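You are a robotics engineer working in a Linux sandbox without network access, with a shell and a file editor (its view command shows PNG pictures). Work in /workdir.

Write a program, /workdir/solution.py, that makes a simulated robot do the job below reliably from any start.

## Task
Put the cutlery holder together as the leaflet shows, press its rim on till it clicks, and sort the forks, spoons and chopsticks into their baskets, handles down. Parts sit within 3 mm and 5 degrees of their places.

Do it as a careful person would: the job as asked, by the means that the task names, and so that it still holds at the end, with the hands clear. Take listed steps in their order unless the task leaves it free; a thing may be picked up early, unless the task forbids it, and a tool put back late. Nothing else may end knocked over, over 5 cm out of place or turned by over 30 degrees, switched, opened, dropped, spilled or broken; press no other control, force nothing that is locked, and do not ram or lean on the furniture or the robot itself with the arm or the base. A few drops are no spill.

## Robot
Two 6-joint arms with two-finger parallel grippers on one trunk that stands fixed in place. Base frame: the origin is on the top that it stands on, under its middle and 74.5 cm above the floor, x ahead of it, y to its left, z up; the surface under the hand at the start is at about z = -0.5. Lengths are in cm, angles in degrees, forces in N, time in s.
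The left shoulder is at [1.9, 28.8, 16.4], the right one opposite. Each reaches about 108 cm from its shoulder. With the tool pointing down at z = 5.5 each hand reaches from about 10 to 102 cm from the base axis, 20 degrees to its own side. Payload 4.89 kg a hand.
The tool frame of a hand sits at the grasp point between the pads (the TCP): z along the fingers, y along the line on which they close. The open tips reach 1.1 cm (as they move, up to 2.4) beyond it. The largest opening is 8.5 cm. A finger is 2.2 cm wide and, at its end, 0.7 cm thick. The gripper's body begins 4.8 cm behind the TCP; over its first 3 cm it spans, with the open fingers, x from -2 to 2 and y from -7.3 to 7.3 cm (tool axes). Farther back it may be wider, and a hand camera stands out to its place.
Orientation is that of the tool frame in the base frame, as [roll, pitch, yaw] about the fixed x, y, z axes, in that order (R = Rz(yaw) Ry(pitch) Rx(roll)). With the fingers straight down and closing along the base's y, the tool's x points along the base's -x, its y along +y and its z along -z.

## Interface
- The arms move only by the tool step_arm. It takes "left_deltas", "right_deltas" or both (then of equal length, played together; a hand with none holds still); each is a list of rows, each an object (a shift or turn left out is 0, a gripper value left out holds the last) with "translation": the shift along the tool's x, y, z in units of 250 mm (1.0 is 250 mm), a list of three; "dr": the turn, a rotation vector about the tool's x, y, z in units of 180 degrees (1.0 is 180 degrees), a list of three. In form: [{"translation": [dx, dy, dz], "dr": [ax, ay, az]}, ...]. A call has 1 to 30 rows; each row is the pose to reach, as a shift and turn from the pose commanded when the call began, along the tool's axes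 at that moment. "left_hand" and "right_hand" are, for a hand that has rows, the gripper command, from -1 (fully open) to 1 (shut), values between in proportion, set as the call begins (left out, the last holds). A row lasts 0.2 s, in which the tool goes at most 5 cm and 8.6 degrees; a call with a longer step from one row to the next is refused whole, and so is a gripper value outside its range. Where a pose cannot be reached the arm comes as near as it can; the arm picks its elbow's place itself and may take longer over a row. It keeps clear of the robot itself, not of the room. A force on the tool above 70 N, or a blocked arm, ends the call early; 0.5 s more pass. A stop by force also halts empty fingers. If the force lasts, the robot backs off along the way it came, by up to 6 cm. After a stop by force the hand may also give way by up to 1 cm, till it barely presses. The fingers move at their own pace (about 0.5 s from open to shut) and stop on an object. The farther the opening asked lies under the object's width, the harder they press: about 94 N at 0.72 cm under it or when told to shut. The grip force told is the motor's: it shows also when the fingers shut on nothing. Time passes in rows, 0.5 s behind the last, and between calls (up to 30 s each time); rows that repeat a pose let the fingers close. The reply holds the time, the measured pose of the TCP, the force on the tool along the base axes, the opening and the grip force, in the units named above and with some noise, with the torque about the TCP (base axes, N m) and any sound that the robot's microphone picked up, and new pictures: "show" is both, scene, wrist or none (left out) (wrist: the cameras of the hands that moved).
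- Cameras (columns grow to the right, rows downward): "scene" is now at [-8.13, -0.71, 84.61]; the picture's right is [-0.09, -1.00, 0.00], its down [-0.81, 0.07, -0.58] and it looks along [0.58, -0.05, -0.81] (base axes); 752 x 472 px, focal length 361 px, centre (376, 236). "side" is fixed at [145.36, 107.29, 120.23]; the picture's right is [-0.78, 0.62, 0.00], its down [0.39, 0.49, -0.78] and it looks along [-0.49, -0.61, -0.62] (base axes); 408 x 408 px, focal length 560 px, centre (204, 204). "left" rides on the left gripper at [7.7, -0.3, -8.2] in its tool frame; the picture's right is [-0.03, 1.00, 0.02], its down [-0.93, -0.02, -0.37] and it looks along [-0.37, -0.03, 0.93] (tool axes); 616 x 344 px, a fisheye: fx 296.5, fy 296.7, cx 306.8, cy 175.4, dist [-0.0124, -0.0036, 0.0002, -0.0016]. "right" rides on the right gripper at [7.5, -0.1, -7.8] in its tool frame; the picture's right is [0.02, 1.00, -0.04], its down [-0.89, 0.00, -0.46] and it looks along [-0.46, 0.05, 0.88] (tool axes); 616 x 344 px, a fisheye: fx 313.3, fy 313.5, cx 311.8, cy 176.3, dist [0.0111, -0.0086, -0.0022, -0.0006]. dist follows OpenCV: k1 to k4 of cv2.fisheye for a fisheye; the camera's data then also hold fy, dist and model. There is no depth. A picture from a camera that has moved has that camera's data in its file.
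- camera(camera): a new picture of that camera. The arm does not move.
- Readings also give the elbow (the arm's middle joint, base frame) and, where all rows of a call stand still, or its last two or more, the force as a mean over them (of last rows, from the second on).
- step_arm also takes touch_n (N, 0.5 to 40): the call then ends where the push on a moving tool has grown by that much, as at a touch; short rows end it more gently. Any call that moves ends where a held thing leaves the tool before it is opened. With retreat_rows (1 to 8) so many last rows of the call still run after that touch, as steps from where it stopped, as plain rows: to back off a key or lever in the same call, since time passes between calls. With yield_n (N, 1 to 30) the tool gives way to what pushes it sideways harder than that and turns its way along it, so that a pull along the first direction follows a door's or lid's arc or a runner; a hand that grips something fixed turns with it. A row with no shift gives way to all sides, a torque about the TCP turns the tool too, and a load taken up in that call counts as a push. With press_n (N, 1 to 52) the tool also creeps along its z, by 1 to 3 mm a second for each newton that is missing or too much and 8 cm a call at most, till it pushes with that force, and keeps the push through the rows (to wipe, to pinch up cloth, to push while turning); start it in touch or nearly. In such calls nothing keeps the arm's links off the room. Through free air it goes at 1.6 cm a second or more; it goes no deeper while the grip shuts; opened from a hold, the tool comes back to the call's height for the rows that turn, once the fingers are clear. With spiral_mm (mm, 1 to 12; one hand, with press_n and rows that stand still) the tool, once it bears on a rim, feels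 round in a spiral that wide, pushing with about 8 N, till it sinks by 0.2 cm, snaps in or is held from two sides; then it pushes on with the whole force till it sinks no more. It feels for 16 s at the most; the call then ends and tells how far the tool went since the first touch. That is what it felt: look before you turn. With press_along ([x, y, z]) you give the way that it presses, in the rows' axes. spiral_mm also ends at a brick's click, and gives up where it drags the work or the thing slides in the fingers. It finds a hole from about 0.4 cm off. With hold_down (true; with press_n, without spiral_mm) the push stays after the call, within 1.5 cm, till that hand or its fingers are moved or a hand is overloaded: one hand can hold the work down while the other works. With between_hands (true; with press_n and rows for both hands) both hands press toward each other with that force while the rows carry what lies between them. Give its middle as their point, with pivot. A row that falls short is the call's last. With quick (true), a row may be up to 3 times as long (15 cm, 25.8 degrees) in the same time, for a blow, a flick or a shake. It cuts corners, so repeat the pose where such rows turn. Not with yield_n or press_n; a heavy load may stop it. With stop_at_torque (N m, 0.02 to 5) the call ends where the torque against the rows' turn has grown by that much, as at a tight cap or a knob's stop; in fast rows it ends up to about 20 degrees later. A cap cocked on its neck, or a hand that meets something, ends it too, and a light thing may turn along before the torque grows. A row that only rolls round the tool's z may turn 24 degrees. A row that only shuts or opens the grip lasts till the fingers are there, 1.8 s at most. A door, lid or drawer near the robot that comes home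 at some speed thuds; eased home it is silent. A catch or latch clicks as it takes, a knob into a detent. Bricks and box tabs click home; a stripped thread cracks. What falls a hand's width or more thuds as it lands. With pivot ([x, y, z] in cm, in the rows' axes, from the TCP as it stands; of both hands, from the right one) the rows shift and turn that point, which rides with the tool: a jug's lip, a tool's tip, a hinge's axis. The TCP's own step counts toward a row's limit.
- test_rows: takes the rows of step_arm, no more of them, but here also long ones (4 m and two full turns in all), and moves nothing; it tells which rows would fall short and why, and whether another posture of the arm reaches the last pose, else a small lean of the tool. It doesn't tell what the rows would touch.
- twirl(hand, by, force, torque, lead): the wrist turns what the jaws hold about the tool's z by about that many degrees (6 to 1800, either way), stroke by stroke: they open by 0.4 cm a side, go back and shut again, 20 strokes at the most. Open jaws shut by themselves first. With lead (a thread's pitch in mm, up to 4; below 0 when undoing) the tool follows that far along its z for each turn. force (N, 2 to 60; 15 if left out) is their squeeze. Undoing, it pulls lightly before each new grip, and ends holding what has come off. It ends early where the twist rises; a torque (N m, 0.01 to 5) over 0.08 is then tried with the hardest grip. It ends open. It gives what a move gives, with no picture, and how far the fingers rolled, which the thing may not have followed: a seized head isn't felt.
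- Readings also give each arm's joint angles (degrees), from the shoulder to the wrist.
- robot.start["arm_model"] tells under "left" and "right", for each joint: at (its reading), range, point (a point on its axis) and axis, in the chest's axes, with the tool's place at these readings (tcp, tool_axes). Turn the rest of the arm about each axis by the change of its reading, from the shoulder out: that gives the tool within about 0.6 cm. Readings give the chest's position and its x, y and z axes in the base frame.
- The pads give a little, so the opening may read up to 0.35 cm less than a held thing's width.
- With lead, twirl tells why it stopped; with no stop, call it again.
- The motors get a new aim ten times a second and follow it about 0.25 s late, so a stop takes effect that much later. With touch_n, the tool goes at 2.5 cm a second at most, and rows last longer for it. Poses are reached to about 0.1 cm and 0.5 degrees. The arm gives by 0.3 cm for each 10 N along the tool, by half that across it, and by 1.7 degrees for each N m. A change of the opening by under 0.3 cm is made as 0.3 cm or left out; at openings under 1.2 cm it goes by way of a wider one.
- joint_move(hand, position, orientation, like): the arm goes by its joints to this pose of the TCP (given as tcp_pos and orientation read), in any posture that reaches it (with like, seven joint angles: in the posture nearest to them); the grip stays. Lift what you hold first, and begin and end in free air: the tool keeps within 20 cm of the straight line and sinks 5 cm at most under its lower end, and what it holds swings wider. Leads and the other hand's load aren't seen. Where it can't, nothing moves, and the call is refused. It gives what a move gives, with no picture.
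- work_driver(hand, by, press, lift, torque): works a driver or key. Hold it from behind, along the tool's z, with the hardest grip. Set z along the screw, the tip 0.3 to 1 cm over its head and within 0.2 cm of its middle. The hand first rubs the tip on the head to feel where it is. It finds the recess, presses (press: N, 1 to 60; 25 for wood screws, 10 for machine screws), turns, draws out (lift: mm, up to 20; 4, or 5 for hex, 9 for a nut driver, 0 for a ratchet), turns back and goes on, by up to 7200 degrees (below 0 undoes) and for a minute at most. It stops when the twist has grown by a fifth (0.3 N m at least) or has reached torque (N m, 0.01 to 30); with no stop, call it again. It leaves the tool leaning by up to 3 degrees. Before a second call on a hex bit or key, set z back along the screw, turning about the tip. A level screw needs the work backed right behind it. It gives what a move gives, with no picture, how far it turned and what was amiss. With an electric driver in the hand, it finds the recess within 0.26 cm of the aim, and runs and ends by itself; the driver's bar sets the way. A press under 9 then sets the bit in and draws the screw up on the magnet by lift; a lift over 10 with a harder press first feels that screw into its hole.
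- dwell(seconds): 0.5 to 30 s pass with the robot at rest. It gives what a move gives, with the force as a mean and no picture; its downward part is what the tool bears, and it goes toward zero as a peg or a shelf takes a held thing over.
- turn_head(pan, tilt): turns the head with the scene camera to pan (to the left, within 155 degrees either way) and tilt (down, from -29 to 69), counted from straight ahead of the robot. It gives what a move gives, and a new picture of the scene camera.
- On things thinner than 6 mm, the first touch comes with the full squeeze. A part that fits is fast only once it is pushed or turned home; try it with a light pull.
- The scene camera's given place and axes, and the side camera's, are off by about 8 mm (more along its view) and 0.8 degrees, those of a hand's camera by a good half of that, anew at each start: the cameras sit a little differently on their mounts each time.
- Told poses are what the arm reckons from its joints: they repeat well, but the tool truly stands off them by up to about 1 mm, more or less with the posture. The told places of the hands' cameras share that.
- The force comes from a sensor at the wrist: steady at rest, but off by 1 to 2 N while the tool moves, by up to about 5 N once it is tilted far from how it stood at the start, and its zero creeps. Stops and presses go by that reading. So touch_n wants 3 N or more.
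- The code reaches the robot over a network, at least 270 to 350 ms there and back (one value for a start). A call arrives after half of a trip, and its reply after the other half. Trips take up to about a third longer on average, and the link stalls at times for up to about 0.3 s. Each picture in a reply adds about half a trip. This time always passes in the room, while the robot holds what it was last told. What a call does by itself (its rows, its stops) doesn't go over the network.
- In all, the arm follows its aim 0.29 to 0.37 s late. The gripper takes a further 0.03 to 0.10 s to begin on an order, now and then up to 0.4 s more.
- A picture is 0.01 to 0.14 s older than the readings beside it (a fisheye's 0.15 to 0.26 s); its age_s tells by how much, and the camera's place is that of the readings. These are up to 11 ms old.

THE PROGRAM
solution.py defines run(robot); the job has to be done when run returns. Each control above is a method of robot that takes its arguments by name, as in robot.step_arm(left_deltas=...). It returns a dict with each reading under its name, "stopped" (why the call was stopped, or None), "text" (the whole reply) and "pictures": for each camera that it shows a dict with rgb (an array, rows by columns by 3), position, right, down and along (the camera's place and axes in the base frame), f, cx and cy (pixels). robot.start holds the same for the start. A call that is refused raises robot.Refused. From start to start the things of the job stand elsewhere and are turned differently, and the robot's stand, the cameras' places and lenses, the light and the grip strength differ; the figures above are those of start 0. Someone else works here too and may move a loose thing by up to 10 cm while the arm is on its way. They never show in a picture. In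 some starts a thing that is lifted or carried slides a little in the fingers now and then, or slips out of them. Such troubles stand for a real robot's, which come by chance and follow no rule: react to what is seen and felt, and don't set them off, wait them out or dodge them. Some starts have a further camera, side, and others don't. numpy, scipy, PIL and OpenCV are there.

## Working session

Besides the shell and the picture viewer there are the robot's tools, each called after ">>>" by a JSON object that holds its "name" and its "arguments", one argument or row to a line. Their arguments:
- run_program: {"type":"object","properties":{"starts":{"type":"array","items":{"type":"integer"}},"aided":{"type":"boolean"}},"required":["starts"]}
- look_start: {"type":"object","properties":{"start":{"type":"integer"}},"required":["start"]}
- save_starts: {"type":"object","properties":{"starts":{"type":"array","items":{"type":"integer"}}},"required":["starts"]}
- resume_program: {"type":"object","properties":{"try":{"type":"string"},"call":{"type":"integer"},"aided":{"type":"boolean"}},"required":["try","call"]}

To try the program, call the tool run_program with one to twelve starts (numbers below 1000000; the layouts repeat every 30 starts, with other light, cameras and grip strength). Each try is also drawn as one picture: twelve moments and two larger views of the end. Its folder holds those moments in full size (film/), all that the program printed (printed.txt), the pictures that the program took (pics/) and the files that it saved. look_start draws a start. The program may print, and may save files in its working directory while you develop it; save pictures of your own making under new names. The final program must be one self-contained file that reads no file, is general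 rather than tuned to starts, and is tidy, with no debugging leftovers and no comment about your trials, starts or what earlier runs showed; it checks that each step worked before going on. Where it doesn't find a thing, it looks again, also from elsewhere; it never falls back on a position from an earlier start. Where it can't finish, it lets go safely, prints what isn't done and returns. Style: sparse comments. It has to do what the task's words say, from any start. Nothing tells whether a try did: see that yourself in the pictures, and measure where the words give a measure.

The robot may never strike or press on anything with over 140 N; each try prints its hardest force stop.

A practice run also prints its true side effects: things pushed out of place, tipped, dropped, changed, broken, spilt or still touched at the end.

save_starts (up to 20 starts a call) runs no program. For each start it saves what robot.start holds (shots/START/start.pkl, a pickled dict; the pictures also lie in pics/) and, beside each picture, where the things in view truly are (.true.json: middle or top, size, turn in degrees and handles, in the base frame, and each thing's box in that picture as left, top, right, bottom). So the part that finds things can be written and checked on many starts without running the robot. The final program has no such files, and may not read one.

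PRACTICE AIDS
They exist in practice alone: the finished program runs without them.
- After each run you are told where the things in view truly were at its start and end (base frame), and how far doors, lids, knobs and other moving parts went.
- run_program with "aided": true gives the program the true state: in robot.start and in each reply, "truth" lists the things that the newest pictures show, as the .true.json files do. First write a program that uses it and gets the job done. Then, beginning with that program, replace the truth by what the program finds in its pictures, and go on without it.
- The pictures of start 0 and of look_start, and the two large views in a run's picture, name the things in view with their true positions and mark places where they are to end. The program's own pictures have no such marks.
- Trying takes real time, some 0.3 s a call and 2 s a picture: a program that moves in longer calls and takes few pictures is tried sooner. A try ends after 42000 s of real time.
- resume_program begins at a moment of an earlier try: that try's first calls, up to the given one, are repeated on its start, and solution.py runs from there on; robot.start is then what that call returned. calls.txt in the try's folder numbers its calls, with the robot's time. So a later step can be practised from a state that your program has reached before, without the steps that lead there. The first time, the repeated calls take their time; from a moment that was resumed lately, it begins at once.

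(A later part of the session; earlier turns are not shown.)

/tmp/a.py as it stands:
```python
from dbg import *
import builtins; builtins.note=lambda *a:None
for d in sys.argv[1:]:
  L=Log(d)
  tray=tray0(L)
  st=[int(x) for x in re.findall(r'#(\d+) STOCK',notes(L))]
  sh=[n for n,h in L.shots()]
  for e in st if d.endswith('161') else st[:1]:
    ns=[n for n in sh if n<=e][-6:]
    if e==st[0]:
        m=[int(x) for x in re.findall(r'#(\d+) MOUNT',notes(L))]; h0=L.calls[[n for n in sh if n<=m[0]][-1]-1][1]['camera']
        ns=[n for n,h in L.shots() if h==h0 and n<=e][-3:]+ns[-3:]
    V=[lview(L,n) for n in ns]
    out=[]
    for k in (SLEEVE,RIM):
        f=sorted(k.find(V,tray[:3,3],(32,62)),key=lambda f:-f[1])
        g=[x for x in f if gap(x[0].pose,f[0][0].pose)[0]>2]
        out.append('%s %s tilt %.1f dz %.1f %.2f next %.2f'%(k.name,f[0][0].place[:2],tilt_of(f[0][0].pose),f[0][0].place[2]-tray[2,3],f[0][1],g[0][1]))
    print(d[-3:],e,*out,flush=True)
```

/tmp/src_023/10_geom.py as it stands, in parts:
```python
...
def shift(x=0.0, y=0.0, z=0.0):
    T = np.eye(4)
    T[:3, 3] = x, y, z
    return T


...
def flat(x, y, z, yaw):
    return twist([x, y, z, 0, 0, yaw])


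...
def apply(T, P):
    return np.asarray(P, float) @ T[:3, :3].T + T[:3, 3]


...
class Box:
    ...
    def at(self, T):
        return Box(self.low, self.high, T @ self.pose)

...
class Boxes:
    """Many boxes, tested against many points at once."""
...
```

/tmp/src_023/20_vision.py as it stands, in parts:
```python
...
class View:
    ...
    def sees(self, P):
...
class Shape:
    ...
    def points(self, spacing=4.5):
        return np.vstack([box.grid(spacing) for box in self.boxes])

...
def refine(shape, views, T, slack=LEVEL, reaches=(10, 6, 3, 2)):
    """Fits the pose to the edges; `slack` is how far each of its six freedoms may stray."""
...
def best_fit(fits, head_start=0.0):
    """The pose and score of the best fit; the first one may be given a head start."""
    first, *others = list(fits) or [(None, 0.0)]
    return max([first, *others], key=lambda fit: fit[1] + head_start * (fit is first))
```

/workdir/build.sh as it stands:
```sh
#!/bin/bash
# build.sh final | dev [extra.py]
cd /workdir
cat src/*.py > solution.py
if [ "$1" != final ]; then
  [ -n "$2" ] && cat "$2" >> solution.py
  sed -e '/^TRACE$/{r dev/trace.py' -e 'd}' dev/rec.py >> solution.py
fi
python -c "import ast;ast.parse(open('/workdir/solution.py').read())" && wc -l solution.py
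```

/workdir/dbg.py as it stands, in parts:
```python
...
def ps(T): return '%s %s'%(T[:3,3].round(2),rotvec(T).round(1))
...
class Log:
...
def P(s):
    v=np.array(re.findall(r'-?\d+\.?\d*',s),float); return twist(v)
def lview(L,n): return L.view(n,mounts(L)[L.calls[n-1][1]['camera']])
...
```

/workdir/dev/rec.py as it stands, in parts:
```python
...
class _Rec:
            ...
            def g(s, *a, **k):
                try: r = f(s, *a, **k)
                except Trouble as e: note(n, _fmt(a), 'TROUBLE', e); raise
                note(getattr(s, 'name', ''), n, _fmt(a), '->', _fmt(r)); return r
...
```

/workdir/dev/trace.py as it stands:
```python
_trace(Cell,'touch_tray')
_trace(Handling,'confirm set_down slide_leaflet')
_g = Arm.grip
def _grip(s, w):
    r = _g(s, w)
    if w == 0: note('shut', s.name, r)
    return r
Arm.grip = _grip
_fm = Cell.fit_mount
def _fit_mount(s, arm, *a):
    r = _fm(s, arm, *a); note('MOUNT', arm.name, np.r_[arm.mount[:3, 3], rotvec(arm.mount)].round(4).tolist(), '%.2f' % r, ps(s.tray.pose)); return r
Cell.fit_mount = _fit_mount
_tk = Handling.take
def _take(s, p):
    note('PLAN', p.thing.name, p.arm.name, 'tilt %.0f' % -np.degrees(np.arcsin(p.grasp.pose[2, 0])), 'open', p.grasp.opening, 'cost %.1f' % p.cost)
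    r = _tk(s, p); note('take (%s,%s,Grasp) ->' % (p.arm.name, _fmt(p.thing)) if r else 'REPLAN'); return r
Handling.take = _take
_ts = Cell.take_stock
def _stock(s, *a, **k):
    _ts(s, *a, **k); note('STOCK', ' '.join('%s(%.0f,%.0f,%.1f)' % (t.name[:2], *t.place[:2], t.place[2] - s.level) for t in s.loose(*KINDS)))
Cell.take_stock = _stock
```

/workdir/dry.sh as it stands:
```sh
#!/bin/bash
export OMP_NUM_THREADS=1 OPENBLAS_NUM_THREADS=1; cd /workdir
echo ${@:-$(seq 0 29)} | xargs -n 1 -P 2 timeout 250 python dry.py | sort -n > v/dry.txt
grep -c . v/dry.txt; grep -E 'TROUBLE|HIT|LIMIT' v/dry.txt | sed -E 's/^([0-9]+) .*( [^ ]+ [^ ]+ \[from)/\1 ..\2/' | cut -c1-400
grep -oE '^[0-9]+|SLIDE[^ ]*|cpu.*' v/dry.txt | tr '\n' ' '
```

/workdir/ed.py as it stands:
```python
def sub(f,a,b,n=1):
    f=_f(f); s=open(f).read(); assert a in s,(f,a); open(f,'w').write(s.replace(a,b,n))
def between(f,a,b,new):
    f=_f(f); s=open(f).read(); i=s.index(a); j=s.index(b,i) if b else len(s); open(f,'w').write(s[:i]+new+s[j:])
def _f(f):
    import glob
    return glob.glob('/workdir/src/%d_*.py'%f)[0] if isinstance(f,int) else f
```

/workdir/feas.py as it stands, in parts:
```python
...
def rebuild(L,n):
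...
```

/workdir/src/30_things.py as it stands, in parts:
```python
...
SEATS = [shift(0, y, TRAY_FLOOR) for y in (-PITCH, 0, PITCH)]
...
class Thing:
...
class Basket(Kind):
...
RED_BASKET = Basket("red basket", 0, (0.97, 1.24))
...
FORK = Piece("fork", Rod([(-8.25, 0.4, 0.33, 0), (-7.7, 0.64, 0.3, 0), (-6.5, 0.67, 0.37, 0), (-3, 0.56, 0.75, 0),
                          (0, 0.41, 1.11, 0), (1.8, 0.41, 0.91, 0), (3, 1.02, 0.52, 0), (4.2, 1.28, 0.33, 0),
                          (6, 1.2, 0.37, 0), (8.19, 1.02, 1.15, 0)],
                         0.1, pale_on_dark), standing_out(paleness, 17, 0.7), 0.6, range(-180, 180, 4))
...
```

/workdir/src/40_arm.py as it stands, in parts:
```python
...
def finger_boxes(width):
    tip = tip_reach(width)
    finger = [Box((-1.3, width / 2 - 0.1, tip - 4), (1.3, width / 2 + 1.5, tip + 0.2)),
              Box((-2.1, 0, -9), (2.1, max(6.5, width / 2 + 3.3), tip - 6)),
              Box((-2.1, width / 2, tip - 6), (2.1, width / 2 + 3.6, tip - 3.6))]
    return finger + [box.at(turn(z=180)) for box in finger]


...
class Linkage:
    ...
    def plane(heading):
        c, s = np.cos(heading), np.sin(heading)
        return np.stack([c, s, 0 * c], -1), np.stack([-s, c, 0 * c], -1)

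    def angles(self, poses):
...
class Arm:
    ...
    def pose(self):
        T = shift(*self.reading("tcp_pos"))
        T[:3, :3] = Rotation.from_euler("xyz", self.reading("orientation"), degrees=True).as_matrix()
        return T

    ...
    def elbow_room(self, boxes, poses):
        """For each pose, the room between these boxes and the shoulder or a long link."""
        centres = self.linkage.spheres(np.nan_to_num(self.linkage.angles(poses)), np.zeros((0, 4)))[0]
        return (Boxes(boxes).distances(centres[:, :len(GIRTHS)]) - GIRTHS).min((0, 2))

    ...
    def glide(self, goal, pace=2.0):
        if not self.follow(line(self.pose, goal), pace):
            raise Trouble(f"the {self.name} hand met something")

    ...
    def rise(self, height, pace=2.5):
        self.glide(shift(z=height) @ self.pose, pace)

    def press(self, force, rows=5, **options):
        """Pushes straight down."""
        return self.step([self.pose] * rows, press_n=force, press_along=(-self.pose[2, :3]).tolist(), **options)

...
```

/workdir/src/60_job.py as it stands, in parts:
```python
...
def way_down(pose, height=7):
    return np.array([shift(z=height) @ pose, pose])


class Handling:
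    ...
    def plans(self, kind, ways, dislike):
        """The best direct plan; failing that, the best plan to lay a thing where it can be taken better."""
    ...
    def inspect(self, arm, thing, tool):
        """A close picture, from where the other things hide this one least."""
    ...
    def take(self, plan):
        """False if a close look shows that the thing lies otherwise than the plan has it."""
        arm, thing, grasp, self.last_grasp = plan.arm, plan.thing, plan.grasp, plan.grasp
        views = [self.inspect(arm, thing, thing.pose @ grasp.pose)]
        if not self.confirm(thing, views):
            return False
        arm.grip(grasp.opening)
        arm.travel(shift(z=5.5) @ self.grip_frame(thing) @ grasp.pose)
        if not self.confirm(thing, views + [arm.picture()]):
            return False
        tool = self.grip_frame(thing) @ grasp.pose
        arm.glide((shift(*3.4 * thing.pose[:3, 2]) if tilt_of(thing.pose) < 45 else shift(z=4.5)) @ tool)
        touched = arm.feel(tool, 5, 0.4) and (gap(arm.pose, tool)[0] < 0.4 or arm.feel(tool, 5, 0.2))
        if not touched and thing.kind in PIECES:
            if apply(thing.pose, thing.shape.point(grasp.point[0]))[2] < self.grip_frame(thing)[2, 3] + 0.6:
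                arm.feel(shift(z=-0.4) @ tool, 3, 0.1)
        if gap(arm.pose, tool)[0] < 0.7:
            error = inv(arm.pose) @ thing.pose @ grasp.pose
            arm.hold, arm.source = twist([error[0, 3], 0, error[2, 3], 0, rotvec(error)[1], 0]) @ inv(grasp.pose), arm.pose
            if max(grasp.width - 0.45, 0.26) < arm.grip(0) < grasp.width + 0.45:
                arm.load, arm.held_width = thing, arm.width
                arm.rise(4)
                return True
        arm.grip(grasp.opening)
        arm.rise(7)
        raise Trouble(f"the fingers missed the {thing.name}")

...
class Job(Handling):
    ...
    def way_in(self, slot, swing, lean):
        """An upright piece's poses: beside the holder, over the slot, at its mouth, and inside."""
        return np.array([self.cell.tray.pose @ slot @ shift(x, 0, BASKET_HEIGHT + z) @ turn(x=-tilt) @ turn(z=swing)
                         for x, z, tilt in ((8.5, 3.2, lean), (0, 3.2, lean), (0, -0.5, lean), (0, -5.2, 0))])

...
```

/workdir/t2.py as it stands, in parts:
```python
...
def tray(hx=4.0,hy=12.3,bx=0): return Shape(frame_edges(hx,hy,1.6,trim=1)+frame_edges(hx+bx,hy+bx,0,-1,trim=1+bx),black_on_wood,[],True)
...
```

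```bash
cd /workdir && cat > /tmp/e.py <<'EOF'
from ed import *
between(30,'''        if fits[0][1] < 0.65:
            fits += [refine(shape, views, pose @ shift(z=lift)''','''class Basket(Kind):''','''        for lift in (0.3, 1.2) if fits[0][1] < 0.65 else ():
            aslant, score = refine(shape, views, pose @ shift(z=lift), (3, 3, 1, 6, 12, 10), (10, 6, 4, 3, 2))
            if abs(apply(aslant - pose, shape.points())[:, 2]).max() > 0.6:
                fits.append((aslant, score - 0.1))
        return best_fit(fits, 0.1)


''')
EOF
./py /tmp/e.py; ls -d runs/023* | xargs -n 6 -P 2 ./py /tmp/a.py;  timeout 400 ./dry.sh
```

```text
163 60 sleeve [69.75 10.39] tilt 0.0 dz 0.0 0.76 next 0.37 rim [43.93 13.61] tilt 0.0 dz 0.0 0.75 next 0.36
157 60 sleeve [61.24  4.33] tilt 0.0 dz 0.0 0.87 next 0.41 rim [37.13 10.71] tilt 0.0 dz 0.0 0.85 next 0.40
164 61 sleeve [60.61  7.74] tilt 0.0 dz 0.0 0.85 next 0.42 rim [35.21 10.26] tilt 0.0 dz 0.0 0.77 next 0.37
158 60 sleeve [62.17  3.37] tilt 0.0 dz 0.0 0.90 next 0.48 rim [36.95  7.54] tilt 0.0 dz 0.0 0.87 next 0.45
165 61 sleeve [58.78  4.51] tilt 0.0 dz 0.0 0.83 next 0.51 rim [32.34  3.97] tilt 0.0 dz 0.0 0.82 next 0.40
159 61 sleeve [57.81 -4.22] tilt 0.0 dz 0.0 0.77 next 0.52 rim [32.11 -6.18] tilt 0.0 dz 0.0 0.82 next 0.40
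166 60 sleeve [62.83 -3.26] tilt 0.0 dz 0.0 0.90 next 0.46 rim [36.42 -0.73] tilt 0.0 dz 0.0 0.74 next 0.34
160 60 sleeve [60.99  0.76] tilt 0.0 dz 0.0 0.88 next 0.39 rim [35.48  4.5 ] tilt 0.0 dz 0.0 0.87 next 0.40
167 62 sleeve [58.45 -1.62] tilt 0.0 dz 0.0 0.81 next 0.51 rim [32.26 -1.18] tilt 0.0 dz 0.0 0.80 next 0.39
161 60 sleeve [63.15  7.5 ] tilt 0.0 dz 0.0 0.77 next 0.50 rim [37.41  5.8 ] tilt 0.0 dz 0.0 0.76 next 0.38
168 60 sleeve [71.19 -1.24] tilt 0.0 dz 0.0 0.80 next 0.39 rim [44.61 10.94] tilt 0.0 dz 0.0 0.85 next 0.40
161 89 sleeve [64.48  7.52] tilt 0.0 dz 0.0 0.78 next 0.37 rim [37.35  5.75] tilt 0.0 dz 0.0 0.81 next 0.39
161 119 sleeve [57.42  6.47] tilt 5.3 dz 1.1 0.70 next 0.27 rim [37.42  5.78] tilt 0.0 dz 0.0 0.81 next 0.37
161 137 sleeve [57.4   6.11] tilt 5.7 dz 1.0 0.72 next 0.27 rim [37.37  5.78] tilt 0.0 dz 0.0 0.81 next 0.38
161 155 sleeve [57.53  6.35] tilt 5.0 dz 1.2 0.82 next 0.33 rim [37.4   5.74] tilt 0.0 dz 0.0 0.73 next 0.33
161 173 sleeve [57.39  6.36] tilt 5.3 dz 1.1 0.72 next 0.26 rim [37.41  5.76] tilt 0.0 dz 0.0 0.80 next 0.38
161 191 sleeve [57.56  6.29] tilt 4.5 dz 1.1 0.80 next 0.25 rim [37.38  5.77] tilt 0.0 dz 0.0 0.79 next 0.38
161 209 sleeve [57.49  6.33] tilt 5.1 dz 1.1 0.91 next 0.36 rim [37.37  5.72] tilt 0.0 dz 0.0 0.79 next 0.36
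162 60 sleeve [65.21 11.64] tilt 0.0 dz 0.0 0.79 next 0.51 rim [40.75  9.42] tilt 0.0 dz 0.0 0.63 next 0.35
30
19 slR0 HIT-1.1/29.0@park grR0 blR0 reL0 riL0 chR35! chR35! chR25! chR25! spR45! spR-55! spR12>spR45! SLIDE-11 spL25 foL25 foL-45 foR12>foL25 foR12>foL25 SLIDE+11 | 1123s cpu 13
0 cpu 10 1 SLIDE+6 SLIDE-6 cpu 18 2 SLIDE+11 SLIDE-11 cpu 16 3 SLIDE-11 SLIDE+11 cpu 21 4 SLIDE+6 SLIDE-6 cpu 11 5 cpu 12 6 SLIDE-11 SLIDE+11 cpu 23 7 SLIDE-8 SLIDE-8 SLIDE+8 SLIDE+8 cpu 15 8 SLIDE-11 SLIDE+11 cpu 15 9 SLIDE+11 SLIDE-11 cpu 18 10 SLIDE-6 SLIDE+6 cpu 19 11 cpu 18 12 cpu 11 13 cpu 18 14 SLIDE-11 SLIDE+11 cpu 16 15 SLIDE+6 SLIDE-6 cpu 21 16 SLIDE+6 SLIDE-6 cpu 19 17 SLIDE+11 SLIDE-11 cpu 14 18 SLIDE-6 SLIDE+6 cpu 27 19 SLIDE-11 SLIDE+11 cpu 13 20 SLIDE-6 SLIDE+6 cpu 19 21 SLIDE-11 SLIDE+11 cpu 22 22 cpu 10 23 cpu 12 24 cpu 6 25 cpu 10 26 cpu 18 27 SLIDE-6 SLIDE+6 cpu 16 28 cpu 13 29 SLIDE+11 SLIDE-11 cpu 14 
```

```bash
cd /workdir && cut -d' ' -f1-8 v/dry.txt | tr '\n' ';'; cat feas.py | head -60; cat replay.py
```

```text
0 slR0 grL0 blR0 reR0 riR0 chR45 chR-55;1 slR0 grR0 blL0 reR-20 riR0 chL-55 chL-55;2 slR0 grR-50 blR0 reL0 riR0 chR45 chL-55;3 slL-20 SLIDE-11 grL0 blL0 reR0 riL0 chL-55;4 slR0 grL0 blL20 reR0 riR0 chR-55 chL-55;5 slL0 grL0 blR0 reL20 riL0 chR45 chL35;6 slR0 grR0 blR0 reR0 riL0 chR25 chR25;7 slL0 grR0 blL-35 reR0 riL0 chR35 chR45;8 slL0 grR0 blL36>blL0 reR0 riL0 chR25 chR35;9 slL0 grL0 blL0 reL20 riR0 chL45! chL45!;10 slL0 grR0 blR0 reL0 riL0 chR35 chR35;11 slL0 grR0 blR0 reL0 riL0 chR45 chR-55;12 slL0 grL0 blR0 reR0 riL0 chR-55 chL-55;13 slL0 grR0 blL0 reR0 riL0 chR-55 chR-55;14 slL0 grR0 blR0 reL0 riL0 chR35 chR35;15 slL0 grL0 blR0 reR0 riL0 chR35 chR45;16 slL0 grR-20 blR0 reL0 riR0 chL-55 chL35;17 slR0 grR0 blR-35 reL0 riR0 chR-55 chL-55;18 slL0 grR0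 blR0 reL0 riL0 chR-55 chL-55;19 slR0 HIT-1.1/29.0@park grR0 blR0 reL0 riL0 chR35!;20 slR0 grR0 blL0 reR-20 riL0 chR25 chR25;21 slL0 grR0 blL0 reR0 riL0 chR45 chR45;22 slR0 grL0 blR0 reR-20 riR0 chR25 chR35;23 slL0 grR0 blR0 reL0 riL0 chR-55 chL-55;24 slR0 grR0 blL0 reR0 riR0 chR35 chR45;25 slL0 grL0 blR0 reR0 riL0 chR45 chR35;26 slR0 grR0 blR0 reL0 riR0 chR-55 chR45;27 slR0 grR0 blR0 reL0 riL0 chR35 chR35;28 slL0 grR0 blL0 reR0 riL0 chR-55 chL-55;29 slL0 grL0 blL0 SLIDE+11 reR0 riR0 chR25;from dbg import *
LAY=pickle.load(open('/workdir/layout.pkl','rb'))
KN={'sleeve':(SLEEVE,4.2,90),'green':(GREEN_BASKET,5.2,90),'blue':(BLUE_BASKET,5.2,90),'red fork':(RED_BASKET,5.2,90),'red chop':(CHOPSTICK,1.1,0),'cream spoon':(SPOON,.6,0),'cream fork':(FORK,.6,0)}
MEAS={19:(26.0,10.2,0.7),3:(30.5,13.0,6.5),7:(30.7,15.6,-1.8),9:(26.1,-9.4,-1.1),29:(28.6,-8.6,-5.5),2:(30.5,-8.6,8.7),13:(37.1,12.3,-3.6),0:(34.0,-3.8,4.6)}
class FR:
    Refused=KeyError
    def __init__(s,i): s.start=pickle.load(open('/workdir/shots/%d/start.pkl'%i,'rb'))
def world(i):
    c=Cell(FR(i)); tr=truth(i); z=[t for t in tr if 'sleeve' in t['name']][0]['centre'][2]-4.2
    tray,leaf=LAY[i][:2]; tray=flat(*tray[:2,3],z,yaw_of(tray)); x,y,a=MEAS.get(i,(*leaf[:2,3],yaw_of(leaf))); leaf=flat(x,y,z-MAT,a)
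    c.tray,c.leaflet=Thing('tray',TRAY.shape,tray,TRAY,True),Thing('leaflet',LEAFLET,leaf); c.things=[c.tray,c.leaflet,Thing('rim',RIM.shape,tray@shift(-10),RIM)]
    for t in tr:
        for k,(kind,h,dy) in KN.items():
            if k in t['name']: c.things.append(Thing(kind.name,kind.shape,flat(*t['centre'][:2],t['centre'][2]-h,t['yaw']+dy),kind)); break
    c.set_leaflet(leaf); return c
def why(arm,poses,outfit,ignore):
    c=arm.cell; r=arm.clearance(poses,outfit,ignore).min(0); away=[*ignore,*(a.load for a in c.arms)]
    names=['post','behind','wall','top']+['unk']*len(c.unknown)+[t.name for t in c.things if t not in away for b in t.shape.boxes]+['self','other']
    return 'reach' if r.min()<-90 else '%s %.1f'%(names[r.argmin()],r.min())
def rebuild(L,n):
    "the cell as it was at call n (loose things left out)"
    txt='\n'.join(l for l in notes(L).split('\n') if re.match(r'#\d+',l) and int(l.split()[0][1:])<=n); K={k.name:k for k in KINDS}
    c=world(startof(L.d)%30); leaf=c.leaflet.pose; r=FR(0); r.start=L.start; c2=Cell(r); c2.tray,c2.leaflet=c.tray,c.leaflet; c=c2
    st=re.findall(r'stands (\w+) (\[.*?\]\[.*?\]) \[(.*?)\]',txt); c.tray.pose=P(st[-1][1]) if st else tray0(L); c.things=[c.tray,c.leaflet]
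    lf=re.findall(r'\d leaflet (\[.*)',txt); leaf=P(lf[-1]) if lf else leaf; leaf[2,3]=c.level-MAT
    for k,s in zip((SLEEVE,*BASKETS,RIM),(SEATS[1],*SEATS,RIM_SEAT)):
        if any(float(x)>.57 for x in re.findall(r'sits %s (\S+)'%k.name,txt)): c.settle(k,c.tray.pose@s)
    for name,_,sl in st: c.settle(K[name],c.tray.pose@shift(*map(float,sl.split()),TRAY_FLOOR))
    c.set_leaflet(leaf); c.readings=L.readings(n); return c
def restore(d):
    r=FR(0); r.start=Log(d).start; c=Cell(r); tray,leaf,th=pickle.load(open('/workdir/v/%s.pkl'%d,'rb')); K={k.name:k for k in KINDS}
    c.tray,c.leaflet=Thing('tray',TRAY.shape,tray,TRAY,True),Thing('leaflet',LEAFLET,leaf)
    c.things=[c.tray,c.leaflet]+[Thing(n,K[n].seated_shape if p else K[n].shape,T,K[n],p) for n,T,p in th]; c.set_leaflet(leaf); return c
# replay(L,n): runs src against the logged replies up to call n, returns the Job (cached); src must be as at run time
from feas import *
import builtins; builtins.note=lambda *a:None
class End(BaseException): pass
class Rep:
    class Refused(Exception): pass
    def __init__(s,L,n): s.L,s.n,s.k,s.start=L,n,0,L.start; s.skip={int(x) for x in re.findall(r'#(\d+) INJECT',notes(L))}
    def __getattr__(s,name):
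        if name.startswith('__'): raise AttributeError(name)
        def f(**k):
            if s.k>=s.n: raise End
            s.k+=1
            if s.k in s.skip: s.k+=2
            c=s.L.calls[s.k-1]; assert c[0]==name,(s.k,name,c[0]); r=dict(c[2])
            if r['pictures']: r['pictures']=dict([s.L.pic(s.k)])
            return r
        return f
def replay(L,n):
    J=Job(Cell(Rep(L,n)))
    try: J.do()
    except End: pass
    return J
```

```bash
cd /workdir && cat > /tmp/a.py <<'EOF'
from feas import *
import builtins; builtins.note=lambda *a:None
L=Log('023_start159'); c=rebuild(L,153); J=Job(c)
t=Thing('red basket',RED_BASKET.shape,P('[ 25.58 -48.72  -0.41][-2.  -9.4 15.7]'),RED_BASKET); c.things.append(t)
ways=[way_down(c.tray.pose@SEATS[2]@flat(0,0,8.9,y),2.5) for y in (0,180)]
for p in J.plans(RED_BASKET,ways,0.):
    if p:
        lifted=shift(z=4.5)@t.pose
        print(p.cost,p.arm.name,ps(p.grasp.pose),p.arm.elbow_room([b.at(lifted) for b in t.shape.boxes],(lifted@p.grasp.pose)[None]),p.arm.linkage.angles((lifted@p.grasp.pose)[None]))
L=Log('023_start165'); c=rebuild(L,786); J=Job(c)
t=Thing('fork',FORK.faces[1],P('[48.8 6.4 0.4][0 0 -94]'),FORK); c.things.append(t)
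sw=np.array([0, 4, 10, 20, 30, -10, -20])
ways=[J.way_in(SEATS[2]@shift(1.45,1.8),s,7) for s in sw]
p=min(J.plans(FORK,ways,abs(sw)/4)); print(p.cost,p.arm.name,ps(p.grasp.pose),p.grasp.point)
Arm.reach=lambda s,g:(print('eye',(g@s.lens)[:3,3]),True)[1]; Arm.picture=lambda s:1; Arm.grip=lambda s,w:0
J.inspect(p.arm,t,t.pose@p.grasp.pose)
tool=shift(z=5.5)@t.pose@p.grasp.pose; print('pre eye',(tool@p.arm.lens)[:3,3], tool[:3,2])
v=lview(L,789); v.pose=tool@p.arm.lens; v.blinds=Boxes([b.at(tool) for b in finger_boxes(2.)]+c.screens); print(v.sees(apply(t.pose,t.shape.spine)))
EOF
./py /tmp/a.py
```

```text
17.417425936279205 right [ 0.   -1.02 11.  ] [-97.5 -97.5 -45.5] [3.07] [[-75.47 -16.12 134.31 -47.17   5.09  -7.58]]
109.99747140945153 left [-8.81  0.    2.44] [159.7  -0.   83.1] (-7.7, 0, np.float64(0.15))
eye [58.14  5.75 24.63]
pre eye [48.98 17.14 18.95] [-0.06 -0.82 -0.57]
[ True  True  True  True  True  True  True  True  True  True  True  True  True  True  True  True  True  True  True  True  True  True]
```

```bash
cd /workdir && cat > /tmp/e.py <<'EOF'
from ed import *
sub(40,'''    def press(self''','''    def lift(self):
        """Lifts the load, slantwise where it would brush the shoulder."""
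        raised = shift(z=4) @ self.pose
        room = self.elbow_room([box.at(raised @ self.hold) for box in self.load.shape.boxes], raised[None])
        ahead, _ = self.linkage.plane(np.radians(self.linkage.angles(raised[None])[0, 0]))
        self.glide(shift(*2 * (4 - room).clip(0, 2) * ahead) @ raised, 2.5)

    def press(self''')
sub(60,'''                arm.load, arm.held_width = thing, arm.width
                arm.rise(4)''','''                arm.load, arm.held_width = thing, arm.width
                arm.lift()''')
EOF
./py /tmp/e.py; timeout 400 ./dry.sh 3 9 14 29 8; ./build.sh dev; rm -rf /tmp/src_024; cp -r src /tmp/src_024
```

```text
5
3 SLIDE-11 SLIDE+11 cpu 19 8 SLIDE-11 SLIDE+11 cpu 14 9 SLIDE+11 SLIDE-11 cpu 15 14 SLIDE-11 SLIDE+11 cpu 15 29 SLIDE+11 SLIDE-11 cpu 12 1969 solution.py
```

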